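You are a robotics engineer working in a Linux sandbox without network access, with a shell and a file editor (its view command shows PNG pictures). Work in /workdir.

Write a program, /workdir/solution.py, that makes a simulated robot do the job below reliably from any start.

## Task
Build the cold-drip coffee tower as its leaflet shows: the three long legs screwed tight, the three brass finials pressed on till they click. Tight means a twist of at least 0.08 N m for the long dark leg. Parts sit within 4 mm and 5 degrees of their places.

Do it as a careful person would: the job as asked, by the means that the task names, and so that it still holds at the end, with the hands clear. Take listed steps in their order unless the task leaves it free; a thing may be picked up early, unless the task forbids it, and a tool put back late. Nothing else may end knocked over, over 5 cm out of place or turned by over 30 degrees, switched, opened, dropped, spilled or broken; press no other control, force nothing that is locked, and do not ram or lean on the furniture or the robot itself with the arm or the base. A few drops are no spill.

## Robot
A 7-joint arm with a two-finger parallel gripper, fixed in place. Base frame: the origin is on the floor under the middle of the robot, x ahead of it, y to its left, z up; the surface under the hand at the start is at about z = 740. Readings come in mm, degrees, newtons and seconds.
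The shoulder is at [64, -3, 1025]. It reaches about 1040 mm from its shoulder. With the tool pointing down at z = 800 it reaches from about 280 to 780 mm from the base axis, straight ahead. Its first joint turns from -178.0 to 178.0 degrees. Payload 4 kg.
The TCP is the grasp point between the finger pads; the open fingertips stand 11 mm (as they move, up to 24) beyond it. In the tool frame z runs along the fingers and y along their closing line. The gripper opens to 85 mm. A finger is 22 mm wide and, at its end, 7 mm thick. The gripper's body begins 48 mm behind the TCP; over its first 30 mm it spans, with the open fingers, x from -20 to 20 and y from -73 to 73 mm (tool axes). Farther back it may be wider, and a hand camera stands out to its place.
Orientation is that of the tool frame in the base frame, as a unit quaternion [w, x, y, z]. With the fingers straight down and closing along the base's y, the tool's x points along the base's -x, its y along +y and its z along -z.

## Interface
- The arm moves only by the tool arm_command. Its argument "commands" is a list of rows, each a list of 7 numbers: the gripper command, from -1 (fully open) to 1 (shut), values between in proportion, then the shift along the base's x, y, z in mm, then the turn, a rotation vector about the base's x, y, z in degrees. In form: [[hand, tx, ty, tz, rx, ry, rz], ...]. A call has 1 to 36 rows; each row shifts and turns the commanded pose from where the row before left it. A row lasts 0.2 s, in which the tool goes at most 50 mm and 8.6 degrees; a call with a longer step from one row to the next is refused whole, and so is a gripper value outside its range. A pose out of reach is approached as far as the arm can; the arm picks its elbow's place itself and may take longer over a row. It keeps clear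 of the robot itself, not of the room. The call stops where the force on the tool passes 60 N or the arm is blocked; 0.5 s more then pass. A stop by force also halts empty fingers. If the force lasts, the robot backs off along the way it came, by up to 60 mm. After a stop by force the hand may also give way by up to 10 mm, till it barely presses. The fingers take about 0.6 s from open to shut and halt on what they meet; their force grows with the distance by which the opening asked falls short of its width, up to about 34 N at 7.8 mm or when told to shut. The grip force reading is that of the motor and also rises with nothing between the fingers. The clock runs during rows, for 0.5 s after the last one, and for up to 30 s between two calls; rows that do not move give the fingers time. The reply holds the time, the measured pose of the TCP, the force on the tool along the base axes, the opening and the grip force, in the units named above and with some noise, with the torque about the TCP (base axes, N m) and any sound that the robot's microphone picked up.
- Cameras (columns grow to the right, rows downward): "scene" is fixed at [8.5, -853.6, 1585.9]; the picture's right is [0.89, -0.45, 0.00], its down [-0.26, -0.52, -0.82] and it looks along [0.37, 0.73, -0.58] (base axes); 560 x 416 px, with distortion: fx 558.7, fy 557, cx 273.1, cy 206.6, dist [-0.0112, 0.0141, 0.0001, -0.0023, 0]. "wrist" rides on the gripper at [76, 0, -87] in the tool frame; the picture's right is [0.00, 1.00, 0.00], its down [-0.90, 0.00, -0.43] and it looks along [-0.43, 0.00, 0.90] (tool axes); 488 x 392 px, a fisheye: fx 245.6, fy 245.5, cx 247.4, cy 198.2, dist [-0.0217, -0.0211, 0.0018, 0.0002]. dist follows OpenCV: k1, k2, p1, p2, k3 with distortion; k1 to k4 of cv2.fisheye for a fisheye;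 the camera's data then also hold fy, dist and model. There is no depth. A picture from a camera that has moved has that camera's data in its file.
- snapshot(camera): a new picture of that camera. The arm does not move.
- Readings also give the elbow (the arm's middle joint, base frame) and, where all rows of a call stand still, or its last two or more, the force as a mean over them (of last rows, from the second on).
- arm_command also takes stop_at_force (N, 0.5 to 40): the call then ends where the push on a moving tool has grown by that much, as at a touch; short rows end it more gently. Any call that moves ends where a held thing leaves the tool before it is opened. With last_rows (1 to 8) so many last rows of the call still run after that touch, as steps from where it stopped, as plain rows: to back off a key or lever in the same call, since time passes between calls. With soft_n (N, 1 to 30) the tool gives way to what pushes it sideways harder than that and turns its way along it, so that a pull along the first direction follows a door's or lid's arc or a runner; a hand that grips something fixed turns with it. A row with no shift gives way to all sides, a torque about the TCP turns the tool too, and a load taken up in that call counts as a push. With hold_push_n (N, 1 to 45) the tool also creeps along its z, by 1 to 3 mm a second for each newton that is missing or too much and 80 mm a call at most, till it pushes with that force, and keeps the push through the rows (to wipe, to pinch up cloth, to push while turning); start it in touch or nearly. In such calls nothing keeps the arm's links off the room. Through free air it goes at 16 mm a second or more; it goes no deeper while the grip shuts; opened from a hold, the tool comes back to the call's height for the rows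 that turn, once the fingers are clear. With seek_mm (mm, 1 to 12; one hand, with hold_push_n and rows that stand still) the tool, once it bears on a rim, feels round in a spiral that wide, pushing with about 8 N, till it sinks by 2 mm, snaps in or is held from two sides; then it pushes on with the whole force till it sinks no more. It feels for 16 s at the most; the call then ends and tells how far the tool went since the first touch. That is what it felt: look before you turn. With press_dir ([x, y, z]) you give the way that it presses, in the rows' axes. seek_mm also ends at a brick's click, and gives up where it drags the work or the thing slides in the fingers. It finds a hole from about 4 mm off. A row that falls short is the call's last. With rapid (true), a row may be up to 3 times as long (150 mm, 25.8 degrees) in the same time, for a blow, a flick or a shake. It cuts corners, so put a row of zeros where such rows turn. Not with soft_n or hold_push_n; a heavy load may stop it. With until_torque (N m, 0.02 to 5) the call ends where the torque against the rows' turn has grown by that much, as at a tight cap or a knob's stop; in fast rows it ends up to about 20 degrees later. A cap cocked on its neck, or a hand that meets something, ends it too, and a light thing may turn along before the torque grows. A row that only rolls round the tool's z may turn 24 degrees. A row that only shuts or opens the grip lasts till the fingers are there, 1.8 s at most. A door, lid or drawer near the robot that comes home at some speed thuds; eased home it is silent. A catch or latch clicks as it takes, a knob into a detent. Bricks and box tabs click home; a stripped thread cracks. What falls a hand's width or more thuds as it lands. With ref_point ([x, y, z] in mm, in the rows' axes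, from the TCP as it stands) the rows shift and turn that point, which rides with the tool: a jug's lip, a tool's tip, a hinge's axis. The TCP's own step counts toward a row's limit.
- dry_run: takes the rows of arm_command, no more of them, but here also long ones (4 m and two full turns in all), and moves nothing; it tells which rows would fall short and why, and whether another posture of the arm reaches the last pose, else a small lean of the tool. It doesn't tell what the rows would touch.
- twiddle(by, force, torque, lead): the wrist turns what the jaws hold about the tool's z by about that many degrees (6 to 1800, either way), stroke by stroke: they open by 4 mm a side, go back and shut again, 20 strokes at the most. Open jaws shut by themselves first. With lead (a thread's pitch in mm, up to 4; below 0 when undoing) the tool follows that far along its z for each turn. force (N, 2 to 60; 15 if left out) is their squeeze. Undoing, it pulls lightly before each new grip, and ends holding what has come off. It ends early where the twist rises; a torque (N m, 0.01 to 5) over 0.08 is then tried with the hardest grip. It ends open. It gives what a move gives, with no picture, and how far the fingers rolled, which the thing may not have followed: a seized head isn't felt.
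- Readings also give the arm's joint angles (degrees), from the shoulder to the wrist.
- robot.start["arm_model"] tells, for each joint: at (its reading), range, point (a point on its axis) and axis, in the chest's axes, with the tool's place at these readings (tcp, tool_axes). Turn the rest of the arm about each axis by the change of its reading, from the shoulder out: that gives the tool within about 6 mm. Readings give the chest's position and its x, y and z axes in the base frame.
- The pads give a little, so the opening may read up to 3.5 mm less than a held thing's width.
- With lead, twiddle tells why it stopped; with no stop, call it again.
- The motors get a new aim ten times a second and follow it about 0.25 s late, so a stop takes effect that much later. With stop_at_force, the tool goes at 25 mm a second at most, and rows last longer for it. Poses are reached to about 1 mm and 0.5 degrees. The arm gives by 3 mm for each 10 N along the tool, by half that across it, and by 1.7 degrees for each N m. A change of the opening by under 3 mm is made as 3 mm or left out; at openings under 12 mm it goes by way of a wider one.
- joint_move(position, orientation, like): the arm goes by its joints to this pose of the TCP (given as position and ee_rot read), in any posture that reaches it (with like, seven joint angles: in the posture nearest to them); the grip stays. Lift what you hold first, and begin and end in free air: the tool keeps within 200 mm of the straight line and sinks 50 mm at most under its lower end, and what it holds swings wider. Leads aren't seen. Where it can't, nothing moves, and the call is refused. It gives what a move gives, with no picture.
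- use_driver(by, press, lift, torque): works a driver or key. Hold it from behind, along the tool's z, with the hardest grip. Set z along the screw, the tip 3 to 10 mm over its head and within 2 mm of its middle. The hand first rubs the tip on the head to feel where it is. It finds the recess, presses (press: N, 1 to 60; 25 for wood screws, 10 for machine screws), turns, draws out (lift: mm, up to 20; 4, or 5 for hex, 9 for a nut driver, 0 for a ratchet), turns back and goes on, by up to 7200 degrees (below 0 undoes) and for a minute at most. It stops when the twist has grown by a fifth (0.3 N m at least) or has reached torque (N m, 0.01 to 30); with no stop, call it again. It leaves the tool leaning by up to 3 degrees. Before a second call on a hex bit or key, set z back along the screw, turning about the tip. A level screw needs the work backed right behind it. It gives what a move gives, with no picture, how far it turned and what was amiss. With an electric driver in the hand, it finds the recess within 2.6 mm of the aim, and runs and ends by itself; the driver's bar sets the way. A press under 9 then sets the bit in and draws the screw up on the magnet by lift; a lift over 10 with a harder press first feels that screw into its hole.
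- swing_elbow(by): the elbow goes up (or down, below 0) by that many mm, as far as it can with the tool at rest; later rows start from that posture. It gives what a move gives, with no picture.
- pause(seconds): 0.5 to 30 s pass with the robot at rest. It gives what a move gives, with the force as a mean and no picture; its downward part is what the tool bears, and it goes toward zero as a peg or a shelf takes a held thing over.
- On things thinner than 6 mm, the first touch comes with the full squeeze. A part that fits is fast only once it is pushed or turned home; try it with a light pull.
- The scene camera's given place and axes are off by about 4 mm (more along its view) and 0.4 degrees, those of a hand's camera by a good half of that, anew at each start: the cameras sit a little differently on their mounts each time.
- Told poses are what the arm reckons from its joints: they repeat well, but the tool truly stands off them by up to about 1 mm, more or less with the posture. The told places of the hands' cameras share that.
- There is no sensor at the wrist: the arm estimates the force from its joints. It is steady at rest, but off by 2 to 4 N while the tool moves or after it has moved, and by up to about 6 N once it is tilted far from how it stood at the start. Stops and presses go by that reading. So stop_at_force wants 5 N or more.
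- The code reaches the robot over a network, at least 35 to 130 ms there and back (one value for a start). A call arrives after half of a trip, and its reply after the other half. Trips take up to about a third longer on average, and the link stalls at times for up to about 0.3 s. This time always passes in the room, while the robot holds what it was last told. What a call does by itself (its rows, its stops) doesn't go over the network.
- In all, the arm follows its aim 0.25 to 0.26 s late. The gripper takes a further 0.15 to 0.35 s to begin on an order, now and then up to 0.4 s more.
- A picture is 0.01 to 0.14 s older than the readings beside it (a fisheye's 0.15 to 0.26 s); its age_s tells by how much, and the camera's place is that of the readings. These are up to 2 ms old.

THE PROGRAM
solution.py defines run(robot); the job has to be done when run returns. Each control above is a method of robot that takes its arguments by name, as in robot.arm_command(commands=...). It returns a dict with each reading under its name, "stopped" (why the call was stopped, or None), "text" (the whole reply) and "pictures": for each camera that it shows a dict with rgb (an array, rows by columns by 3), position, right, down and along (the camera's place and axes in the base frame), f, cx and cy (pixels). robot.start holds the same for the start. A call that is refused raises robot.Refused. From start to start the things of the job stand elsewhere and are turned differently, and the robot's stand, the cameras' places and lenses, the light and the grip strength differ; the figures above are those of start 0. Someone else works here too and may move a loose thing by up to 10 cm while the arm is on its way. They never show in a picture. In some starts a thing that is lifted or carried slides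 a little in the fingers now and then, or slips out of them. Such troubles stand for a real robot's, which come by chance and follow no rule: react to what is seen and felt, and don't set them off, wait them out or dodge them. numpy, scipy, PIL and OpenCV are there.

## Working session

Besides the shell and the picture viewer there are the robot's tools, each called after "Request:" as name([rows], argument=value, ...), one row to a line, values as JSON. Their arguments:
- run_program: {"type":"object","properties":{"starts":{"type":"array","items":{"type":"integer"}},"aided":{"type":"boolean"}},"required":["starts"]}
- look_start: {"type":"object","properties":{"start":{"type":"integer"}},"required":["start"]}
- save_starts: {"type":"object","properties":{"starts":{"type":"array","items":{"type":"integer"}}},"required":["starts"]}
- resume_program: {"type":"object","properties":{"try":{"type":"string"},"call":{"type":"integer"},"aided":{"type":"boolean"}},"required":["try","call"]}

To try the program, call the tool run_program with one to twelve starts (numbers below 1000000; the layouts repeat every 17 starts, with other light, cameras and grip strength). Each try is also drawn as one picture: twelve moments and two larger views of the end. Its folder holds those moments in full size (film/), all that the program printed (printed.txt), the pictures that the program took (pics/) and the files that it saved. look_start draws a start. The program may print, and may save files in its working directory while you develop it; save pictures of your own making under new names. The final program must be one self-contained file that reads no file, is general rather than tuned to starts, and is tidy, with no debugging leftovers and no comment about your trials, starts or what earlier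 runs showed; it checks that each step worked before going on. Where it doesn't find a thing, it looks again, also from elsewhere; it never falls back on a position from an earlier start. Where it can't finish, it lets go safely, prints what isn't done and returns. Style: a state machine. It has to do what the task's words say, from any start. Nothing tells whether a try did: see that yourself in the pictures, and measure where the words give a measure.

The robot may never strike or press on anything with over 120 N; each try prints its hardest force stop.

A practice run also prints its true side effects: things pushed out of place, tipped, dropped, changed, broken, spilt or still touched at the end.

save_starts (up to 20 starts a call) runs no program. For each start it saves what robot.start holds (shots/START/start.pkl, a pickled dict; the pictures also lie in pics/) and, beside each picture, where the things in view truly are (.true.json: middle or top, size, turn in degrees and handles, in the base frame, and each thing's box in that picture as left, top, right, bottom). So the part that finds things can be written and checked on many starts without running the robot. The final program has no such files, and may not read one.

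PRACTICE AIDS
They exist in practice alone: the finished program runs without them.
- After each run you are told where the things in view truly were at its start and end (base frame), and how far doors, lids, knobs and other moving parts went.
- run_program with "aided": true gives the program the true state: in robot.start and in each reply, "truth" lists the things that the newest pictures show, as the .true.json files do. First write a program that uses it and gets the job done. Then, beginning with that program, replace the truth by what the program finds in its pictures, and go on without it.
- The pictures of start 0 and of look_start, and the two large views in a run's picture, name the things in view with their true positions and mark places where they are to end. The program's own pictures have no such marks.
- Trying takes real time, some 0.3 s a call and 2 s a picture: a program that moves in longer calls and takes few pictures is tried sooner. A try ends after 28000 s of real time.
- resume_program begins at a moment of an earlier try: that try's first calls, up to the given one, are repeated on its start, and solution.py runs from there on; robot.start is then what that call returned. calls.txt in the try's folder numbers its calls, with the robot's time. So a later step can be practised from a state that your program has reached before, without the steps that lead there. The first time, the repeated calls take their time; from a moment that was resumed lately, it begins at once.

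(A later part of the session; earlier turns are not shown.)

```bash
cd /workdir; cat src/c_sight.py src/d_arm.py
```

```text
# ---------------------------------------------------------------- seeing

def ramp(x, nothing, full):
    return np.clip((x - nothing) / (full - nothing), 0, 1)


def ridge(x):
    return cv2.morphologyEx(x, cv2.MORPH_TOPHAT, cv2.getStructuringElement(cv2.MORPH_ELLIPSE, (13, 13)))


# How much a pixel has of each colour, from log(red / green), log(blue / green) and log(brightness),
# all taken against the green of the table.
COLOURS = {
    "table": lambda r, b, v: ramp(np.hypot(r, b), 0.08, 0.045),
    "red": lambda r, b, v: ramp(r, 0.52, 0.7),
    "blue": lambda r, b, v: ramp(b, 0.2, 0.34) * ramp(r, 0.12, 0.0),
    "green": lambda r, b, v: ramp(-r - b, 0.06, 0.17) * ramp(b, 0.0, -0.03),
    "white": lambda r, b, v: ramp(r, 0.06, 0.11) * ramp(r, 0.29, 0.23) * ramp(b, -0.07, -0.02) * ramp(v, -0.08, 0.1),
    "brass": lambda r, b, v: ramp(b, -0.03, -0.1) * ramp(r, 0.04, 0.1) * ramp(r, 0.42, 0.33),
    "shiny brass": lambda r, b, v: ramp(b, -0.03, -0.1) * ramp(r, 0.42, 0.33),
    "wood": lambda r, b, v: ramp(b, -0.07, -0.13) * ramp(r, 0.16, 0.23) * ramp(r, 0.42, 0.35) * ramp(v, -0.9, -0.6),
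    "walnut": lambda r, b, v: ramp(r, 0.29, 0.36) * ramp(r, 0.8, 0.68) * ramp(v, 0.05, -0.15),
    "grey": lambda r, b, v: ramp(r, 0.05, 0.1) * ramp(r, 0.33, 0.27) * ramp(b, -0.08, -0.01) * ramp(v, 0.25, 0.05),
    "dark": lambda r, b, v: ramp(v, -0.05, -0.3) * ramp(r, 0.12, 0.22),
    "black": lambda r, b, v: ramp(v, -0.55, -0.8) * ramp(r, 0.38, 0.3),
    "glass": lambda r, b, v: ramp(b, 0.04, 0.065) * ramp(r, 0.135, 0.09),
    "wire": lambda r, b, v: ramp(np.maximum(ridge(v), ridge(-v)), 0.08, 0.2),
    "red line": lambda r, b, v: ramp(ridge(r), 0.04, 0.13) * ramp(b, -0.09, -0.03),
    "blue line": lambda r, b, v: ramp(ridge(b - r / 2), 0.05, 0.14) * ramp(b, 0.0, 0.06),
}


def sample(image, pixels, interpolation=cv2.INTER_LINEAR):
    pixels = np.asarray(pixels, np.float32)
    return cv2.remap(image, pixels[..., 0], pixels[..., 1], interpolation)


def opponents(rgb):
    return np.stack([rgb[..., 0] - rgb[..., 1], rgb[..., 2] - rgb[..., 1], rgb.mean(-1)], -1)


class View:
    """One picture of the wrist camera."""

    def __init__(self, picture, table_colour):
        self.picture = picture
        left, _, right = np.linalg.svd(np.array([picture["right"], picture["down"], picture["along"]], float).T)
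        self.told = Pose(picture["position"], left @ right)
        self.camera = self.told
        rgb = picture["rgb"].astype(np.float32)
        soft = cv2.GaussianBlur(rgb, (0, 0), 0.7)
        red, green, blue = soft.transpose(2, 0, 1)
        table = (green > 1.06 * red) & (green > blue) & (green > 50)
        self.table_colour = np.median(soft[table], 0) if table.sum() > 4000 else table_colour
        self.hue = opponents(np.log((soft + 4) / (self.table_colour + 4))).astype(np.float16)
        rows, columns = np.indices(green.shape)
        self.open = np.zeros(green.shape, np.float32)
        self.open[3:-3, 3:-3] = (np.hypot(columns - picture["cx"], rows - picture["cy"]) < 0.96 * picture["f"])[3:-3, 3:-3]
        self.colours = {}

    def mount(self, error):
        """Allows for the camera sitting off its told place by a shift and a turn."""
        self.camera = self.told @ Pose(error[:3], turn(error[3:]))

    def project(self, points, camera=None):
        x, y, z = np.moveaxis((camera or self.camera).inverse()(points), -1, 0)
        radius = np.hypot(x, y) + 1e-9
        angle = np.minimum(np.arctan2(radius, z), 1.5)
        k, square = self.picture["dist"], angle * angle
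        scale = angle * (1 + square * (k[0] + square * (k[1] + square * (k[2] + square * k[3])))) / radius
        return np.stack([self.picture["f"] * x * scale + self.picture["cx"],
                         self.picture["fy"] * y * scale + self.picture["cy"]], -1)

    def hide(self, pose, solids):
        """Marks what these solids cover as unseen."""
        for solid in solids:
            points = pose(solid.skin(6.0))
            points = points[self.camera.inverse()(points)[:, 2] > 25]
            if len(points) > 2:
                hull = cv2.convexHull(np.round(self.project(points)).astype(np.int32))
                cv2.fillConvexPoly(self.open, hull, 0)
                cv2.polylines(self.open, [hull], True, 0, 5)

    def without(self, things):
        """The view with what these things cover marked as unseen."""
        view = copy(self)
        view.open = self.open.copy()
        for thing in things:
            view.hide(thing.pose, thing.kind.solids)
        return view

    def colour(self, name, pixels):
        """How much of that colour there is at the pixels, from 0 to 1."""
        if name.startswith("not "):
            return 1 - self.colour(name[4:], pixels)
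        if name not in self.colours:
            self.colours[name] = np.uint8(255 * COLOURS[name](*self.hue.astype(np.float32).transpose(2, 0, 1)))
        return sample(self.colours[name], pixels) / np.float32(255)

    def shows(self, points):
        return sample(self.open, self.project([points]))[0] > 0.99


class Chart:
    """The colours that several views show on level planes over a square patch of the table."""

    def __init__(self, views, centre, reach, cell=2.0):
        self.views, self.cell, self.layers = views, cell, {}
        count = 4 * int(np.ceil(reach / cell / 2))
        self.xy = self.grid(count) + np.asarray(centre)[:2]

    def grid(self, count):
        steps = (np.arange(count) - (count - 1) / 2) * self.cell
        return np.stack(np.meshgrid(steps, steps, indexing="ij"), -1)

    def layer(self, colour, z):
        """The mean of a colour over the views, and where any view shows that plane."""
        if (colour, z) not in self.layers:
            coarse = cv2.resize(self.xy, None, fx=0.25, fy=0.25)
            points = np.dstack([coarse, np.full(coarse.shape[:2], z)])
            total = weights = 0
            for view in self.views:
                nearness = (400 / np.linalg.norm(points - view.camera.p, axis=-1)) ** 4
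                lookup = cv2.resize(np.dstack([view.project(points), nearness]).astype(np.float32), None, fx=4, fy=4)
                weight = sample(view.open, lookup[..., :2]) * lookup[..., 2]
                total = total + weight * view.colour(colour, lookup[..., :2])
                weights = weights + weight
            seen = (weights > 0.03).astype(np.float32)
            self.layers[colour, z] = np.array([seen * total / (weights + 1e-6), seen])
        return self.layers[colour, z]

    def likeness(self, kind, z, yaw):
        """For each cell, how well a thing of that kind standing there would explain the colours; 1 is very well."""
        likeness = 1.0
        for colour, height, region, share in kind.clues:
            kernel = region(self.grid(2 * int((kind.reach + 36) / self.cell) + 1) @ turn(UP * yaw)[:2, :2])
            margin = min(np.argmax(edge) for edge in (kernel.any(0), kernel.any(1), kernel.any(0)[::-1], kernel.any(1)[::-1]))
            kernel = kernel[margin:len(kernel) - margin, margin:len(kernel) - margin].astype(np.float32)
            likeness = likeness * agreement(*(cv2.filter2D(plane, -1, kernel / kernel.sum(), borderType=cv2.BORDER_CONSTANT)
                                              for plane in self.layer(colour, z + height)), share)
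        return likeness

    def paint_likeness(self, kind, pose):
        """The same for a part in any pose, shifted from the origin to each cell."""
        likeness = 1.0
        for colour, points, share in PAINT[kind]:
            cells = np.round(pose(points) / self.cell).astype(int)
            total = sum(np.roll(self.layer(colour, k * self.cell), (-i, -j), (1, 2)) for i, j, k in cells)
            likeness = likeness * agreement(*total / len(cells), share)
        return likeness

    def peaks(self, poses, scores, count, apart, allowed):
        """The likeliest places, as (likeness, pose), from a map of scores for each pose."""
        best, which = np.zeros(self.xy.shape[:2]), np.zeros(self.xy.shape[:2], int)
        for k, score in enumerate(scores):
            which[score > best] = k
            best = np.maximum(best, score)
        best, found = best * allowed, []
        for _ in range(count):
            cell = np.unravel_index(best.argmax(), best.shape)
            found.append((float(best[cell]), poses[which[cell]].moved((*self.xy[cell], 0))))
            best = best * (np.linalg.norm(self.xy - self.xy[cell], axis=-1) > apart)
        return found

    def find(self, kind, count=1, z=None, yaws=None, allowed=True):
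        z = kind.rests_at if z is None else z
        yaws = np.arange(0.0, max(kind.turns, 1), 6.0) if yaws is None else yaws
        return self.peaks([standing(0, 0, z, yaw) for yaw in yaws], (self.likeness(kind, z, yaw) for yaw in yaws),
                          count, kind.reach + 8, allowed)

    def find_fallen(self, kind, poses, count=1, allowed=True, earlier=None):
        """The same for parts in any of the poses; what looked like one in the `earlier` chart does not count."""
        def news(pose):
            old = cv2.dilate(earlier.paint_likeness(kind, pose), np.ones((3, 3))) if earlier else 0
            return self.paint_likeness(kind, pose) - old
        return self.peaks(poses, map(news, poses), count, 30, allowed)


def agreement(amount, seen, share):
    """About 1 where the amount of a colour reaches the share that it should have of what is seen."""
    met = np.maximum(amount, 0) / np.maximum(seen, 0.5) / share
    return np.minimum(met, 0.8 + 0.2 * met)


def blocked(points, eye, things):
    """Which of the points are hidden from the eye by the things."""
    steps = np.r_[2:60:2.5, 60:240:5]
    rays = points[:, None] + unit(eye - points)[:, None] * steps[:, None]
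    low, high = rays.min((0, 1)) - 120, rays.max((0, 1)) + 120
    hidden = np.zeros(len(points), bool)
    for thing in things:
        if (thing.pose.p > low).all() and (thing.pose.p < high).all():
            local = thing.pose.inverse()(rays)
            for solid in thing.kind.solids:
                hidden |= solid.hides(local).any(1)
    return hidden


def find_edges(view, pixels, normals, colour, search):
    """How far along each normal the edge of that colour lies, in pixels, and whether there is one."""
    steps = np.arange(-search - 5, search + 5.1, 0.5)
    line = pixels[:, None] + steps[:, None] * normals[:, None]
    along = normals[:, None, ::-1] * (1, -1)
    level = np.mean([sample(view.picture["rgb"], line + k * along, cv2.INTER_CUBIC) for k in (-1, 0, 1)], 0) / view.table_colour
    contrast = opponents(np.log(level + 0.05) if colour == "shiny brass" else level) * (1, 1, 0.35)
    member = np.mean([view.colour(colour, line + k * along) for k in (-1, 0, 1)], 0)
    if colour.endswith("line"):
        tint = contrast[..., 0] if colour == "red line" else contrast[..., 1] - contrast[..., 0] / 2
        strength = np.maximum(gaussian_filter1d(tint, 3) - gaussian_filter1d(tint, 8), 0)
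        belief = member
    else:
        strength = np.linalg.norm(gaussian_filter1d(contrast, 1.6, axis=1, order=1), axis=2)
        belief = np.maximum(np.roll(member, 4, 1) - np.roll(member, -4, 1), 0)
    peak = (strength >= np.roll(strength, 1, 1)) & (strength > np.roll(strength, -1, 1)) & (np.abs(steps) <= search)
    best = (peak * (belief + 0.15) * np.sqrt(strength) * (1 - 0.3 * (steps / (search + 5)) ** 2)).argmax(1)
    best, row = np.clip(best, 1, len(steps) - 2), np.arange(len(pixels))
    before, at, after = (strength[row, best + k] for k in (-1, 0, 1))
    offsets = steps[best] + 0.25 * (before - after) / np.minimum(before - 2 * at + after, -1e-9)
    found = peak[row, best] & (at > np.where(belief[row, best] > 0.25, 0.004, 0.015))
    return np.where(found, offsets, 0.0), found


@dataclass
class Match:
    """What fitting outlines to pictures gave: the things' shift, the camera's, and the points looked for and met."""
    change: Pose
    mount: np.ndarray
    shown: int
    met: int
    closeness: float

    def reaches(self, share=0.5):
        return self.met >= max(10, share * self.shown)


def match(views, things, others, pivot, spread, searches=(8, 5, 3, 2), mount_spread=(0,) * 6):
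    """Shifts and turns a group of things about `pivot` till their outlines lie on the edges in the views.

    `spread` tells how far the group may be off, along and about the pivot's axes.
    """
    spread = np.r_[spread, mount_spread, 0.3]
    free, x = np.flatnonzero(spread), np.zeros(13)

    def change(state):
        return pivot @ Pose(state[:3], turn(state[3:6])) @ pivot.inverse()

    def pixels_of(view, points, state):
        return view.project(change(state)(points), view.camera @ Pose(state[6:9], turn(state[9:12])))

    for search in searches:
        slopes, offsets, shown = [np.zeros((0, len(free)))], [[]], 0
        for view in views:
            eye = change(x).inverse()(view.camera.p)
            for thing in things:
                for outline in thing.kind.outlines:
                    points, along, out = outline.edge(thing.pose.inverse()(eye))
                    if not len(points):
                        continue
                    points, along, out = thing.pose(points), along @ thing.pose.R.T, out @ thing.pose.R.T
                    pixels = pixels_of(view, points, x)
                    normals = unit(pixels_of(view, points + 0.1 * along, x) - pixels)[:, ::-1] * (1, -1)
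                    normals *= np.sign(((pixels_of(view, points + 0.1 * out, x) - pixels) * normals).sum(1))[:, None]
                    visible = sample(view.open, pixels[None])[0] > 0.99
                    if visible.any():
                        visible &= ~blocked(points + out, eye, [t for t in (*things, *others) if t is not thing])
                    offset, found = find_edges(view, pixels, normals, outline.colour, search)
                    slope = [((pixels_of(view, points, x + 0.01 * step) - pixels) * normals).sum(1) / 0.01
                             for step in np.eye(13)[free[:-1]]]
                    swells = np.full(len(points), float(not isinstance(outline, Band)))
                    slopes.append(np.array([*slope, swells]).T[visible & found])
                    offsets.append((offset - swells * x[12])[visible & found])
                    shown += int(visible.sum())
        slopes, offsets, step = np.vstack(slopes), np.concatenate(offsets), np.zeros(len(free))
        for scale in np.linspace(search / 2, max(0.5, search / 6), 6):
            weighted = slopes.T / (1 + ((offsets - slopes @ step) / scale) ** 2)
            step = np.linalg.solve(weighted @ slopes + np.diag(spread[free] ** -2.0),
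                                   weighted @ offsets - x[free] / spread[free] ** 2)
        x[free] += step
    misses = np.abs(offsets - slopes @ step)
    return Match(change(x), x[6:12], shown, int((misses < 1.0).sum()), float(np.exp(-misses ** 2 / 0.8).sum()))


# ---------------------------------------------------------------- moving

SHOULDER = np.array([60.0, 0.0, 1025.0])
UPPER_ARM, FOREARM, WRIST_TO_TCP = 420.8, 314.3, 309.5
CAMERA = np.array([76.0, 0.0, -87.0])
WIDE_OPEN = 85.0
CARRYING, EMPTY_HANDED = 27.0, 135.0


def posture(position, axes):
    """The seven joint angles, with the elbow up, for tool positions and axes (which broadcast)."""
    wrist = position - WRIST_TO_TCP * axes[..., 2] - SHOULDER
    distance, azimuth = np.linalg.norm(wrist, axis=-1), bearing(wrist)
    elbow = np.arccos(np.clip((distance ** 2 - UPPER_ARM ** 2 - FOREARM ** 2) / (2 * UPPER_ARM * FOREARM), -1, 1))
    shoulder = np.arccos(wrist[..., 2] / distance) - np.arctan2(FOREARM * np.sin(elbow), UPPER_ARM + FOREARM * np.cos(elbow))
    forearm = heading(azimuth) * np.sin(shoulder + elbow)[..., None] + UP * np.cos(shoulder + elbow)[..., None]
    side = heading(azimuth + 90)
    x, z, under = axes[..., 0], axes[..., 2], np.cross(side, forearm)
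    twist = np.arctan2(-(z * side).sum(-1), (z * under).sum(-1))
    bend = np.arccos(np.clip((z * forearm).sum(-1), -1, 1))
    hinge = side * np.cos(twist)[..., None] + under * np.sin(twist)[..., None]
    roll = np.arctan2((x * hinge).sum(-1), (x * np.cross(z, hinge)).sum(-1))
    return np.stack([azimuth, *np.degrees([shoulder, 0 * elbow, elbow, twist, bend, roll])], -1)


def slack(position, axes):
    """By how many degrees the tightest joint stays inside its working range; below 0 is out of reach."""
    _, _, _, elbow, twist, bend, roll = np.moveaxis(posture(position, axes), -1, 0)
    return np.min([elbow - 22, 142 - elbow, 112 - bend, bend - 12, 120 - np.abs(twist), 168 - np.abs(roll)], axis=0)


def forearm_skin(positions, axes):
    """Points on the underside of the forearm, for each tool pose."""
    azimuth, shoulder = posture(positions, axes).T[:2]
    pitch = np.radians(shoulder)[:, None]
    elbow = SHOULDER + UPPER_ARM * (heading(azimuth) * np.sin(pitch) + UP * np.cos(pitch))
    wrist = positions - WRIST_TO_TCP * axes[:, :, 2]
    side = heading(azimuth + 90)
    under = unit(np.cross(side, wrist - elbow))
    return np.stack([wrist + share * (elbow - wrist) + 58 * (side * x + under * y)
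                     for share in np.linspace(0, 0.8, 12) for x, y, _ in heading(np.arange(0, 181, 30))], 1)


def gaps(points, things):
    """For each solid of the things: how far points (..., N, 3) lie beside it and above it."""
    middle = points.mean(-2)[..., :2]
    for thing in things:
        for pose, solid in thing.obstacles():
            if solid.beside(pose.inverse()(np.insert(middle, 2, pose.p[2], axis=-1))).min() < 190:
                local = pose.inverse()(points)
                yield solid.beside(local), local[..., 2] - solid.high


def crowding(points, things):
    """A cost for how near the points come to things; 100 or more where they would touch."""
    cost = np.zeros(points.shape[:-2])
    for beside, above in gaps(points, things):
        gap = np.maximum(beside, above).min(-1)
        cost += 6 * np.maximum(1 - gap / 18, 0) ** 2 + 100 * (gap < 2.4)
    return cost


def pose_costs(poses, body, things, rise=0.0):
    """How unfit each tool pose is, for reach (also when raised by `rise`) and for room; 100 or more is impossible."""
    places, axes = np.array([pose.p for pose in poses]), np.array([pose.R for pose in poses])
    room = np.minimum(slack(places, axes), slack(places + rise * UP, axes))
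    cost = 100.0 * (room < 1) + 3 * np.maximum(1 - room / 22, 0) ** 2 + (posture(places, axes)[:, 6] / 100) ** 2
    usable = cost < 100
    if usable.any():
        places, axes = places[usable], axes[usable]
        points = places[:, None] + body @ axes.transpose(0, 2, 1)
        cost[usable] += (crowding(points, things) + crowding(forearm_skin(places, axes), things)
                         + 100 * (points[..., 2].min(1) < TABLE + 0.5))
    return cost


def split_axes(pose):
    """A tool pose as distance and azimuth from the shoulder, roll, and the swing of the fingers off the vertical."""
    azimuth = bearing(pose.p - SHOULDER)
    axes = turn(-UP * azimuth) @ pose.R
    swing = unit(np.cross(-UP, axes[:, 2])) * np.degrees(np.arccos(np.clip(-axes[2, 2], -1, 1)))
    return np.r_[np.linalg.norm((pose.p - SHOULDER)[:2]), azimuth, bearing((turn(-swing) @ axes)[:, 0]), swing]


def route(start, goal, body, things, floor):
    """Poses that take `body` (points in the tool's frame) over the things to `goal`, `floor` or more over the table.

    None if there are none.
    """
    if slack(goal.p, goal.R) < -10:
        return None
    first, last = split_axes(start), split_axes(goal)
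    count = int(max(np.linalg.norm(goal.p - start.p) / 14, np.linalg.norm((last - first)[2:]) / 5, 3)) + 1
    index = np.arange(count)
    for inward in (0, 70, 140, 210):
        course = first + np.outer(index / index[-1], last - first)
        course[:, 0] -= inward * np.sin(np.pi * index / index[-1]).clip(0) ** 0.6
        places = SHOULDER * (1, 1, 0) + heading(course[:, 1]) * course[:, :1]
        axes = np.array([turn(UP * c[1]) @ turn(c[3:]) @ pointing_down(c[2]) for c in course])
        points = places[:, None] + body @ axes.transpose(0, 2, 1)
        lowest = points[..., 2].min(1)
        needed = TABLE + 15 - lowest
        for beside, above in gaps(points, things):
            needed = np.maximum(needed, np.where(beside < 12, 14 - above, 0).max(1))
        wished = np.maximum(needed, TABLE + floor - lowest)
        wished = (wished - 20 * np.maximum(np.abs(index[:, None] - index) - 2, 0)).max(1)
        wished = np.max([wished, start.p[2] - 20 * index, goal.p[2] - 20 * index[::-1]], 0)
        levels = wished[:, None] - np.arange(0, 300, 5)
        possible = (slack(places[:, None] + levels[..., None] * UP, axes[:, None]) > 0) & (levels >= needed[:, None])
        if possible[1:].any(1).all():
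            heights = np.where(possible.any(1), levels[index, possible.argmax(1)], start.p[2])
            return [Pose(place + z * UP, R) for place, z, R in zip(places, heights, axes)] + [goal]
    return None


class Arm:
    """The robot's controls, with the latest reading and what it has heard."""

    def __init__(self, robot):
        self.robot, self.reading = robot, robot.start
        self.asked = WIDE_OPEN
        self.heard = ""

    @property
    def pose(self):
        w, x, y, z = self.reading["ee_rot"]
        return Pose(self.reading["position"], Rotation.from_quat([x, y, z, w]).as_matrix())

    @property
    def opening(self):
        return self.reading["opening"]

    @property
    def force(self):
        return np.array(self.reading["wrist_force"])

    def note(self, reading):
        self.reading = reading
        self.heard += str(reading.get("heard") or "")

    def send(self, steps, **options):
        """Runs steps of shift and turn with the grip as it is; tells why they were stopped, if they were."""
        hand = float(np.clip(1 - 2 * self.asked / WIDE_OPEN, -1, 1))
        rows = [[hand, *map(float, step)] for step in steps]
        for first in range(0, len(rows), 36):
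            self.note(self.robot.arm_command(commands=rows[first:first + 36], **options))
            if self.reading["stopped"]:
                break
        return self.reading["stopped"]

    def rest(self, rows=2, **options):
        return self.send(np.zeros((rows, 6)), **options)

    def grip(self, opening):
        self.asked = min(opening, WIDE_OPEN)
        self.rest(1)

    def steps_to(self, poses, pace):
        """Steps through the poses, with a halt at each sharp corner."""
        steps, here, direction = [], self.pose, np.zeros(3)
        for pose in poses:
            step = np.r_[pose.p - here.p, turn_vector(pose.R @ here.R.T)]
            if steps and unit(step[:3]) @ direction < 0.7:
                steps.append(np.zeros(6))
            count = int(max(np.linalg.norm(step[:3]) / pace, np.linalg.norm(step[3:]) / 8)) + 1
            steps += [step / count] * count
            here, direction = pose, unit(step[:3])
        return steps

    def follow(self, poses, pace=30.0):
        """Moves through free air."""
        if self.send(self.steps_to(poses, pace) + [np.zeros(6)]):
            raise Trouble(f"the arm was stopped on its way: {self.reading['stopped']}")
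        if np.linalg.norm(self.pose.p - poses[-1].p) > 12:
            raise Trouble("the arm fell short of its aim")

    def rise(self, height, pace=15.0):
        """Goes straight up, by that much or as far as the arm reaches."""
        here, heights = self.pose, np.linspace(0, height, 12)
        within = slack(here.p + np.outer(heights, UP), here.R) > -3
        self.follow([here.moved(heights[within].max(initial=0) * UP)], pace)

    def settle(self, target, point=(0, 0, 0)):
        """Corrects till that point of the tool's frame is where it would be with the tool at `target`."""
        for _ in range(8):
            error, twist = target(point) - self.pose(point), turn_vector(target.R @ self.pose.R.T)
            askew = np.linalg.norm(twist) > 0.6
            if np.linalg.norm(error * (1, 1, 0.4)) < 0.35 and not askew:
                return
            step = np.r_[target.p - self.pose.p, twist] if askew else np.r_[error, 0, 0, 0]
            count = int(max(np.linalg.norm(step[:3]) / 15, np.linalg.norm(step[3:]) / 5)) + 1
            self.send([step * (1.0 if count > 1 else 0.7) / count] * count + [np.zeros(6)])

    def feel(self, shift, force=7.0, pace=1.0):
        """Moves by `shift` or till something is touched; tells whether it was."""
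        count = int(np.linalg.norm(shift) / pace) + 1
        return bool(self.send([np.r_[np.asarray(shift) / count, 0, 0, 0]] * count, stop_at_force=force))

    def press(self, force):
        self.rest(8, hold_push_n=force, press_dir=[0, 0, -1])

    def ease_off(self):
        """Takes back what the arm still presses down with."""
        self.send([(0, 0, 0.3 * max(self.force[2] - 2, 0), 0, 0, 0)])

    def twiddle(self, angle, torque):
        """Turns what stands between the fingers down its thread; tells how far, and whether the twist rose."""
        self.note(self.robot.twiddle(by=angle, force=20, torque=torque, lead=1.0))
        self.asked = self.opening
        return self.reading["fingers rolled"], "twist" in str(self.reading["stopped"])

    def raise_elbow(self):
        if abs(self.reading["joint angles"][2]) > 20:
            self.note(self.robot.swing_elbow(by=300))

    def unfold(self, pose):
        """Goes by the joints to the pose, in the posture that the rest of the job uses."""
        x, y, z, w = Rotation.from_matrix(pose.R).as_quat().tolist()
        self.note(self.robot.joint_move(position=pose.p.tolist(), orientation=[w, x, y, z],
                                        like=posture(pose.p, pose.R).tolist()))
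```

```bash
cd /workdir; cat src/e_scene.py
```

```text
# ---------------------------------------------------------------- the tower, and what is where

@dataclass
class Step:
    """A part, its place in the base's frame, how deep it goes into its seat, and the step whose part seats it."""
    kind: Kind
    place: tuple
    entry: float
    host: int = None


STEPS = [
    *(Step(LEG, (*stud, 23), 12) for stud in STUDS),
    Step(BEAKER, (0, 0, 23), 8),
    Step(RED_LID, (0, 0, 92), 6, 3),
    Step(PLATE, (0, 0, 138), 26),
    Step(CYLINDER, (0, 0, 126), 20, 5),
    Step(FILTER, (0, 0, 130), 54, 6),
    *(Step(POST, (*stud, 146), 18, k) for k, stud in enumerate(STUDS)),
    Step(PLATE, (0, 0, 231), 19),
    *(Step(FINIAL, (*stud, 239.5), 11, 8 + k) for k, stud in enumerate(STUDS)),
    Step(TANK, (0, 0, 223), 16, 11),
    Step(BLUE_LID, (0, 0, 297), 6, 15),
    Step(VALVE, (0, 0, 224.5), 88, 16),
]


def overlap(part, things):
    """The share of a part's skin that would lie well inside the table or inside the things."""
    skin = part.skin
    inside = skin[:, 2] < TABLE - 3
    for thing in things:
        for solid in thing.kind.solids:
            inside |= solid.hides(thing.pose.inverse()(skin), 3)
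    return inside.mean()


class Scene:
    """The base, the parts built onto it, those still loose, and the other things on the table."""

    def __init__(self):
        self.base, self.built, self.loose, self.others = None, [], [], []
        self.table, self.bare, self.first_views, self.ghosts, self.barred = None, None, [], [], []
        self.upset = {}  # the kinds of which a part has got away, each with where it was last known to be

    @property
    def tower(self):
        return [self.base, *self.built] if self.base else []

    @property
    def step(self):
        return STEPS[len(self.built)]

    @property
    def host(self):
        return None if self.step.host is None else self.built[self.step.host]

    def things(self, but=()):
        return [thing for thing in self.tower + self.loose + self.others if thing not in but]

    def seat(self):
        """Where the next part belongs."""
        pose = self.base.pose @ Pose(self.step.place)
        if not self.host:
            return pose
        return pose.moved((self.host.pose.p - pose.p) * (1, 1, 0) * (0.5 if self.host.kind is PLATE else 1))

    def lacks(self, kind):
        """How many parts of that kind are neither built in nor known."""
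        return sum(step.kind is kind for step in STEPS) - sum(thing.kind is kind for thing in self.things())

    def wants(self, part):
        """Whether a part of that kind is lacking, and this one is not known already."""
        known = [thing for thing in self.things() if thing.kind is part.kind]
        return self.lacks(part.kind) > 0 and all(np.linalg.norm(thing.middle - part.middle) > 12 for thing in known)

    def fit(self, views, group, spread, searches=(9, 5, 3, 2), pivot=None, others=None):
        """Fits the outlines of a group of things, with a wide search and with a narrow one, and keeps the better."""
        last = group[-1]
        spread = np.multiply(spread, (1, 1, 1, 1, 1, len(group) > 1 or last.kind.turns > 0 or 45 < last.pose.tilt < 135))
        return max((match(views, group, others or self.things(but=group), pivot or standing(*last.middle), spread, way)
                    for way in (searches, (3, 2, 2))), key=lambda result: result.met)

    def refine(self, views, thing, spread=(8, 8, 0, 0, 0, 4), searches=(9, 5, 3, 2), share=0.5):
        """Moves a thing to where the views show it; tells whether they show that share of its outline."""
        result = self.fit(views, [thing], spread, searches)
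        if result.reaches(share):
            thing.pose = result.change @ thing.pose
        return result.reaches(share)

    def follow_tower(self, views, searches=(9, 5, 3, 2)):
        """Moves the tower to where the views show its upper parts; tells whether they do."""
        level = max(thing.pose.p[2] for thing in self.tower) - 100
        upper = [thing for thing in self.tower if thing.pose.p[2] + thing.kind.height > level]
        result = self.fit(views, upper, (8, 8, 0, 0, 0, 4), searches)
        if result.reaches():
            for thing in self.tower:
                thing.pose = result.change @ thing.pose
        return result.reaches()

    def find_tower(self, views):
        """Searches the views for the tower, by its top plate or else by its base."""
        top = [thing for thing in self.tower if thing.kind in (BASE, PLATE)][-1]
        likeness, pose = Chart(views, top.pose.p, 260, 3.0).find(top.kind, z=top.pose.p[2])[0]
        if likeness < 0.3:
            return False
        change = pose @ top.pose.inverse()
        for thing in self.tower:
            thing.pose = change @ thing.pose
        return self.follow_tower(views, (14, 9, 5, 3, 2))

    def room(self, xy, but=()):
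        """How far places on the table lie from all known things."""
        return np.min([thing.beside(xy) for thing in self.things(but)], axis=0)

    def vacant(self, xy, kind, holders):
        """Which places within reach are neither taken by a known thing nor have been searched in vain for that kind."""
        vacant = (self.room(xy, but=holders) > 4) & (np.linalg.norm(xy - SHOULDER[:2], axis=-1) < 830) & self.on_table(xy)
        for ghost in self.ghosts:
            vacant &= (ghost.kind is not kind) | (np.linalg.norm(xy - ghost.mark[:2], axis=-1) > 16)
        return vacant

    def nearest_views(self, views, thing):
        showing = [view for view in views if view.shows([thing.middle])[0]]
        return sorted(showing, key=lambda view: np.linalg.norm(view.camera.p - thing.middle))[:3]

    def find_others(self, views):
        """Charts the table, and finds the rack, the stand and the leaflet on it."""
        self.table = Chart(views, self.base.pose.p, 600, 4.0)
        facing = self.base.pose.yaw + np.arange(-30, 31, 3)
        for kind, yaws in ((RACK, None), (STAND, None), (LEAFLET, facing)):
            likeness, pose = self.table.find(kind, yaws=yaws)[0]
            if likeness > 0.4:
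                self.others = [thing for thing in self.others if thing.kind is not kind] + [Thing(kind, pose)]
                self.refine(self.nearest_views(views, self.others[-1]), self.others[-1], share=0.38)

    def lose(self, part):
        self.loose = [thing for thing in self.loose if thing is not part]
        self.upset[part.kind] = part.middle

    def rule_out(self, part):
        """Notes that a closer look has not shown the part where it was thought to be."""
        self.lose(part)
        self.ghosts.append(part)

    def take_stock(self, views):
        """Forgets the loose things that the views show to be gone, and searches them for those that are lacking."""
        for thing in self.loose:
            result = self.fit(self.nearest_views(views, thing), [thing], (4, 4, 0, 0, 0, 2))
            if result.shown >= 25 and not result.reaches(0.38):
                self.lose(thing)
        for kind in self.upset:
            for _ in range(self.lacks(kind)):
                self.find_fallen(views, kind)
        self.find_missing(views)

    def find_missing(self, views):
        """Searches the views for the parts that are neither built in nor known."""
        views = [view.without(thing for thing in self.built if thing.kind in (PLATE, LEG, POST)) for view in views]
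        fine, coarse = (Chart(views, self.base.pose.p, 560, cell) for cell in (2.0, 4.0))
        for kind in (PLATE, LEG, POST, VALVE, RED_LID, BLUE_LID, CYLINDER, FILTER, BEAKER, TANK, FINIAL):
            wanted = self.lacks(kind)
            if wanted <= 0:
                continue
            chart = coarse if kind is PLATE else fine
            holders = [thing for thing in self.others if (kind, thing.kind) in ((LEG, RACK), (POST, RACK), (VALVE, STAND))]
            for likeness, pose in chart.find(kind, wanted + 2, allowed=self.vacant(chart.xy, kind, holders)):
                thing = Thing(kind, pose)
                if (likeness > 0.3 and self.refine(self.nearest_views(views, thing), thing, searches=(6, 4, 2), share=0.38)
                        and self.wants(thing)):
                    self.loose.append(thing)

    def boards(self):
        """The flat things that a part can fall onto, each with the height of its top."""
        return {thing: thing.pose.p[2] + BOARDS[thing.kind] for thing in self.things()
                if thing.kind in BOARDS and thing.pose.tilt < 5}

    def identify(self, views, part):
        """Finds which way up a part is that may have fallen; tells how well the views agree with that, up to 1."""
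        kind, boards = part.kind, self.boards()
        if not views:
            return 0.0
        mark, size = part.mark, max(kind.height, kind.reach)
        chart = Chart(views, mark, size + 40, 1.5)
        levels = {TABLE} | {top for board, top in boards.items() if board is not part
                            and board.kind.solids[0].beside(board.pose.inverse()(mark)) < 0.7 * size}
        at_rest = (0, *TILTS[kind])
        propped = PROPPED if self.room(mark[:2], but=[part]) < size + 5 else ()
        nearby = np.linalg.norm(chart.xy - mark[:2], axis=-1) < 25
        guesses = []
        for tilt, level in product((*at_rest, *propped), levels):
            poses = attitudes(kind, tilt, level, 5 if tilt in at_rest else 9)
            for sector in np.array_split(poses, min(len(poses), 8)):
                likeness, pose = chart.find_fallen(kind, sector, allowed=nearby)[0]
                guesses.append((likeness * (1 if tilt in at_rest else 0.85), pose, tilt in at_rest))
        guesses.sort(key=lambda guess: -guess[0])
        results, others = [], self.things(but=[part])
        for likeness, pose, rests in guesses[:32]:
            trial = Thing(replace(kind, outlines=kind.outlines + ENDS.get(kind, [])), pose)
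            if likeness >= 0.6 * guesses[0][0]:
                for weight, spread in ((1.0, (4, 4, 0, 0, 0, 8)), (0.85, (4, 4, 4, 5, 5, 8)))[not rests:1 + bool(propped)]:
                    result = self.fit(views, [trial], spread, others=others)
                    trial.pose = result.change @ trial.pose
                    fitting = result.closeness / (result.shown + 10) / (1 + 10 * overlap(trial, others))
                    results.append((weight * np.sqrt(likeness) * fitting, trial.pose))
        score, part.pose = max(results, key=lambda result: result[0])
        part.straighten()
        return score

    def on_table(self, xy):
        """Which places lie within the table's outline."""
        bare = cv2.erode(np.uint8(self.table.layer("table", TABLE)[0] > 0.7), np.ones((7, 7)))
        return Delaunay(self.table.xy[bare > 0][::7]).find_simplex(xy) >= 0

    def find_fallen(self, views, kind):
        """Searches the views for a part that has got away, among what was not there at the start."""
        boards = self.boards()
        masked = [view.without(thing for thing in self.built + self.loose if thing not in boards) for view in views]
        areas = [(self.base.pose.p, 560, (TABLE, TABLE + 20))]
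        areas += [(board.pose.p, 120, (top,)) for board, top in boards.items() if top > TABLE + 40]
        guesses = []
        for centre, reach, levels in areas:
            chart, earlier = (Chart(some, centre, reach, 3.0) for some in (masked, self.first_views))
            poses = [pose for tilt, level in product((0, *TILTS[kind]), levels) for pose in attitudes(kind, tilt, level, 7.5)]
            holders = self.built + [board for board in boards if board.kind is not kind]
            expected = 1 / (1 + (np.linalg.norm(chart.xy - self.upset[kind][:2], axis=-1) / 350) ** 2)
            guesses += chart.find_fallen(kind, poses, 3, expected * self.vacant(chart.xy, kind, holders), earlier)
        guesses = [guess for guess in sorted(guesses, key=lambda guess: -guess[0])[:3] if guess[0] > 0.1]
        parts = [Thing(kind, pose) for _, pose in guesses]
        scores = [self.identify(self.nearest_views(views, part), part) * np.sqrt(likeness) * self.wants(part)
                  for part, (likeness, _) in zip(parts, guesses)]
        if max(scores, default=0) > 0.2:
            self.loose.append(parts[np.argmax(scores)])

    def note_bare_table(self):
        """Notes where the table is bare, or will be once the small parts are taken off it."""
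        covered = [thing.beside(self.table.xy) < 14 for thing in self.loose if thing.kind is not PLATE]
        self.bare = np.max([self.table.layer("table", TABLE)[0], *covered], axis=0)

    def has_room(self, part, pose):
        """Whether the part would lie on bare table in that pose, clear of all other things."""
        there = Thing(part.kind, pose)
        return self.room(there.skin, but=[part]).min() > 15 and self.bare[there.beside(self.table.xy) < 20].mean() > 0.9

    def free_spots(self, part):
        """Bare places on the table that are well within reach, the best first."""
        xy, reach = self.table.xy, part.kind.reach
        room, distance = self.room(xy, but=[part]) - reach, np.linalg.norm(xy - SHOULDER[:2], axis=-1)
        bare, wider = (cv2.blur(self.bare, (size, size)) for size in (int(reach / 2 + 15), 55))
        cost = (np.linalg.norm(xy - part.middle[:2], axis=-1) / 10 + np.maximum(80 - room, 0) + 60 * (1 - wider)
                + np.abs(distance - distance.clip(350 if part.upright else 540, 600)) + 1000 * ((bare < 0.9) | (room < 20)))
        for _ in range(10):
            if cost.min() < 1000:
                spot = xy[np.unravel_index(cost.argmin(), cost.shape)]
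                cost = cost + 1000 * (np.linalg.norm(xy - spot, axis=-1) < 60)
                yield standing(*spot, TABLE)
```

```bash
cd /workdir; cat src/f_plan.py
```

```text
# ---------------------------------------------------------------- choosing a grip

ALL_ROUND = tuple(range(0, 360, 15))
LEANS = (0, 8, -8, 15, -15, 22, -22, 30, -30, 38, -38, 45, -45, 53, -53, 60)
HEADROOM, SLIDE, ASKEW = 35.0, 18.0, 13.0
TOPPLING = 72.0  # a lid let go at this tilt falls right side up


@dataclass
class Grip:
    """A way to hold a thing at some tilt: its point between the pads, and how far under that the fingertips go."""
    middle: tuple
    depth: float
    width: float
    play: float = 18.0
    yaws: tuple = ALL_ROUND
    cost: float = 0.0
    tilt: float = 0.0
    aside: float = 0.0

    def tool(self, yaw, lean):
        """The tool's pose in the thing's frame, with the pads' lowest corner at that depth and their width centred."""
        axes, a, side = pointing_down(yaw, lean), np.radians(abs(lean)) + 1e-9, 1 if lean >= 0 else -1
        behind = self.depth * np.tan(a)
        ahead = min(self.depth / np.tan(a), 22 / np.cos(a) - behind)
        corner = -self.depth * UP + heading(yaw) * (self.aside - side * (ahead - behind) / 2)
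        return tipped(-self.tilt).moved(self.middle) @ Pose(corner - axes @ (-11 * side, 0, fingertips(self.width)), axes)


def along(heights, depth, width, play=18.0, cost=0.0):
    """Grips at these heights on a part's axis, the favourite first."""
    return [Grip((0, 0, z), depth, width, play, cost=cost + 0.7 * k) for k, z in enumerate(heights)]


GRIPS = {
    LEG: along([98], 19, 18, 20), POST: along([68], 19, 18, 20), BEAKER: along([64], 12, 57.5), TANK: along([69], 12, 60),
    CYLINDER: along([45], 15, 46), RED_LID: along([12], 4.5, 57.5), BLUE_LID: along([12], 4.5, 60),
    FILTER: along([63], 6, 13, 20), VALVE: along([98], 7, 18, 20),
    FINIAL: along([9], 6.4, 19, 16) + [Grip((0, 0, 9), 5.8, 19, 12, cost=9, aside=aside) for aside in (-6, 0, 6)],
    PLATE: [Grip((0, y, 4), depth, 52, 14, (yaw,), cost) for y in (-48.2, 48.2) for yaw in (0, 180)
            for depth, cost in ((8, 0.0), (3, 4.0))] + [Grip((-35.6, 0, 5), 4.3, 28, 12, (yaw,), 3.0) for yaw in (90, 270)],
}
LYING_GRIPS = {
    LEG: along([80, 55, 100, 25], 7.5, 18, 14), POST: along([55, 70, 35, 18], 7.5, 18, 14), BEAKER: along([48, 30], 12, 57.5),
    TANK: along([52, 34], 12, 60), CYLINDER: along([46], 10, 46), FINIAL: along([12], 7.5, 18.5, 14),
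    FILTER: along([63], 5, 13, 14) + along([36, 22], 8, 3, 20, cost=9),
    VALVE: along([96], 7.5, 18, 14) + along([70, 50], 4.5, 5, 18, cost=9),
}
INVERTED_GRIPS = {
    BEAKER: along([20], 12, 57.5), TANK: along([26], 12, 60), CYLINDER: along([9], 8, 46), FINIAL: along([7], 7, 18.5, 14),
    RED_LID: along([10.5], 3.5, 57.5), BLUE_LID: along([10.5], 3.5, 60), VALVE: [Grip((0, 0, 65), 6, 5, aside=-8)],
}


def grips_for(part):
    tilt = part.pose.tilt
    if part.upright:
        return GRIPS[part.kind]
    table, yaws = (LYING_GRIPS, (0,)) if tilt < 135 else (INVERTED_GRIPS, ALL_ROUND)
    sides = (0, 180, 90, 270) if part.kind is FINIAL and tilt < 135 else (0, 180)
    grips = [replace(grip, tilt=tilt, yaws=np.add(yaws, side)) for grip in table.get(part.kind, ()) for side in sides]
    return [replace(grip, depth=grip.depth - 2.3) if part.pose(grip.middle)[2] > TABLE + 15 else grip for grip in grips]


@dataclass
class Plan:
    """The grip, the tool's pose in the part's frame, and the part's pose in the frame of the place that it goes to."""
    grip: Grip
    tool: Pose
    rest: Pose


def barred(scene, tool):
    """A cost for a way down on which the fingers have met something before."""
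    return 100.0 * any(np.linalg.norm(tool.p - other.p) < 30 and np.linalg.norm(turn_vector(tool.R @ other.R.T)) < 25
                       for other in scene.barred)


def clutter(scene, part, grip, tool):
    """A cost for a way down where the table beside a plate was not seen to be bare."""
    if part.kind is not PLATE:
        return 0.0
    outward = unit(part.pose.R @ np.multiply(grip.middle, (1, 1, 0)))
    spot = tool((0, 0, fingertips(grip.width))) + outward * (grip.width / 2 + grip.play / 2 + 6)
    near = np.linalg.norm(scene.table.xy - spot[:2], axis=-1) < 8
    return 6.0 * (scene.table.layer("table", TABLE + 4)[0][near].sum() < 0.25 * near.sum())


def hover(part, grip):
    """The way from the grip up to where the fingers are over the part."""
    return (part.skin[:, 2].max() - part.pose(grip.middle)[2] + grip.depth + 15) * UP


def laden(part, hold, opening):
    """Points on the hand and on the part in it, also where the part would be after sliding in the fingers."""
    skin = skin_of(part.kind.solids)
    return np.vstack([skin_of(hand_solids(opening)), hold(skin), hold(skin - SLIDE * UP)])


def pick_costs(part, grip, lean, things):
    tools = [grip.tool(yaw, lean) for yaw in grip.yaws]
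    points = tools[0].inverse()(skin_of(part.kind.solids, 4.0))
    if not part.upright and any(solid.hides(points).any() for solid in hand_solids(grip.width + 3)):
        return np.full(len(tools), 100.0)
    return pose_costs([part.pose @ tool for tool in tools], skin_of(hand_solids(grip.width + grip.play)), things,
                      hover(part, grip)[2] + 5)


def can_be_gripped(part, things, leans=LEANS, limit=100):
    return any(pick_costs(part, grip, lean, things).min() < limit for lean in leans for grip in grips_for(part))


def boxed_in(scene, part):
    """Whether the tower, as it will stand when the part's turn comes, keeps the hand off the part."""
    before = STEPS[:max(k for k, step in enumerate(STEPS) if step.kind is part.kind)]
    tower = [scene.base] + [Thing(step.kind, scene.base.pose @ Pose(step.place)) for step in before]
    return not can_be_gripped(part, tower + scene.others, LEANS[:9], 9)


def make_plan(scene, part, place, rests, entry=0.0):
    """The best way to take a part to a place, in one of the poses `rests`; None if there is none."""
    everything = scene.things(but=[part])
    things = [thing for thing in everything if not (entry and thing is scene.host and thing.kind in (BEAKER, TANK))]
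    nearby = [thing for thing in things if np.linalg.norm((thing.middle - part.middle)[:2]) < 180]
    options = []
    for lean, grip in product(LEANS, grips_for(part)):
        if options and min(option[0] for option in options) < abs(lean) / 8 + grip.cost:
            continue
        tools = [grip.tool(yaw, lean) for yaw in grip.yaws]
        ends = [rest @ tools[0] for rest in rests]
        slant = max(abs(lean), 180 - ends[0].tilt)
        if slant > 63:
            continue
        picks = pick_costs(part, grip, lean, things if np.linalg.norm(part.pose.p - place.p) < 10 else everything)
        if picks.min() >= 100:
            continue
        places = pose_costs([place @ end for end in ends], skin_of(hand_solids(grip.width + 10)), things,
                            HEADROOM + max(entry, part.kind.height - grip.middle[2]))
        for tool, pick in zip(tools, picks):
            cost = pick + places.min() + grip.cost + slant / 8
            cost += clutter(scene, part, grip, part.pose @ tool) + barred(scene, part.pose @ tool)
            if cost < 100:
                cost += 3 * blocked(part.middle[None], (part.pose @ tool)(CAMERA) + hover(part, grip), nearby)[0]
                options.append((cost, Plan(grip, tool, ends[places.argmin()] @ tool.inverse())))
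    for _, plan in sorted(options, key=lambda option: option[0])[:12]:
        above = (place @ plan.rest @ plan.tool).moved((entry + HEADROOM) * UP)
        if route(part.pose @ plan.tool, above, laden(part, plan.tool.inverse(), plan.grip.width), everything, CARRYING):
            return plan
    return None


def plan_to_seat(scene, part):
    """A part that is picked up lying is held askew, and so let go a little over its seat."""
    rests = [standing(0, 0, 0, spin) for spin in ((0,) if part.kind.turns else ALL_ROUND)]
    return make_plan(scene, part, scene.seat().moved(0 if part.upright else ASKEW * UP), rests, scene.step.entry)


def can_be_stood_up(part, things):
    """Whether the hand can come at a lying part from its top end, with the camera uppermost."""
    return pick_costs(part, replace(grips_for(part)[0], yaws=(180,)), 45, things).min() < 4


def plan_to_table(scene, part):
    """A free spot and a plan that put the part down upright, or else so that it can be turned up next."""
    kind, things = part.kind, scene.things(but=[part])
    if not can_be_gripped(part, things):
        return None, None
    lying = TILTS[kind][0] if kind in LYING_GRIPS else TOPPLING
    tilts = [0] if part.upright else [0, lying] if part.pose.tilt < 135 else [lying, 180]
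    for tilt, spot in product([tilt for tilt in tilts if tilt or kind is not VALVE], scene.free_spots(part)):
        rests = [kind.resting(tilt, yaw) for yaw in ALL_ROUND]
        if tilt in TILTS[kind]:
            rests = [rest for rest in rests if scene.has_room(part, spot @ rest) and can_be_stood_up(Thing(kind, spot @ rest), things)]
        elif boxed_in(scene, Thing(kind, spot)):
            continue
        plan = make_plan(scene, part, spot.moved((8 if 0 < tilt < 180 else 4) * UP), rests) if rests else None
        if plan:
            return spot, plan
    return None, None


def push_starts(scene, part, way):
    """Poses from which the shut fingers can push the part that way, the best first."""
    skin, hand = part.skin, skin_of(hand_solids(0))
    in_line = skin[np.abs((skin - part.middle) @ heading(way + 90)) < 11]
    behind = part.middle + (((in_line - part.middle) @ heading(way)).min() - 17) * heading(way)
    heights = np.arange(in_line[:, 2].min() + 2, in_line[:, 2].max() - 4, 7)[:4]
    starts, costs = [], []
    for (level, z), yaw, lean in product(enumerate(heights), range(0, 360, 30), (0, 15, 30, 45, 60)):
        tool = Pose((*behind[:2], 0), pointing_down(yaw, lean)) @ Pose((0, 0, -fingertips(0)))
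        starts.append(tool.moved((z - tool(hand)[:, 2].min()) * UP))
        costs.append(level + lean / 8 + barred(scene, starts[-1]))
    costs = costs + pose_costs(starts, hand, scene.things(), 40) if starts else []
    return [starts[k] for k in np.argsort(costs)[:16] if costs[k] < 60]


def plan_push(scene, part):
    """Where the shut fingers start, and the stroke that pushes the part to where it can be gripped, or else lies freest."""
    things, hand = scene.things(but=[part]), skin_of(hand_solids(0))
    starts = {way: push_starts(scene, part, way) for way in ALL_ROUND}
    best, most_room = None, scene.room(part.skin, but=[part]).mean() + 6
    for length, way in product(range(10, 170, 10), ALL_ROUND):
        if not starts[way]:
            continue
        there, shift = Thing(part.kind, part.pose.moved(length * heading(way))), (length + 8) * heading(way)
        costs = pose_costs([start.moved(shift) for start in starts[way]], hand, things)
        free = (overlap(Thing(part.kind, there.pose.moved(UP)), things) <= overlap(part, things) + 0.01
                and scene.on_table(there.skin[:, :2] + 25 * heading(way)[:2]).all())
        starts[way] = [start for start, cost in zip(starts[way], costs) if free and cost < 60]
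        if starts[way] and length >= 30 and can_be_gripped(there, things, (0, 22, -22, 45, -45), 6):
            return starts[way][0], shift
        room = scene.room(there.skin, but=[part]).mean()
        if starts[way] and room > most_room:
            best, most_room = (starts[way][0], shift), room
    return best
```

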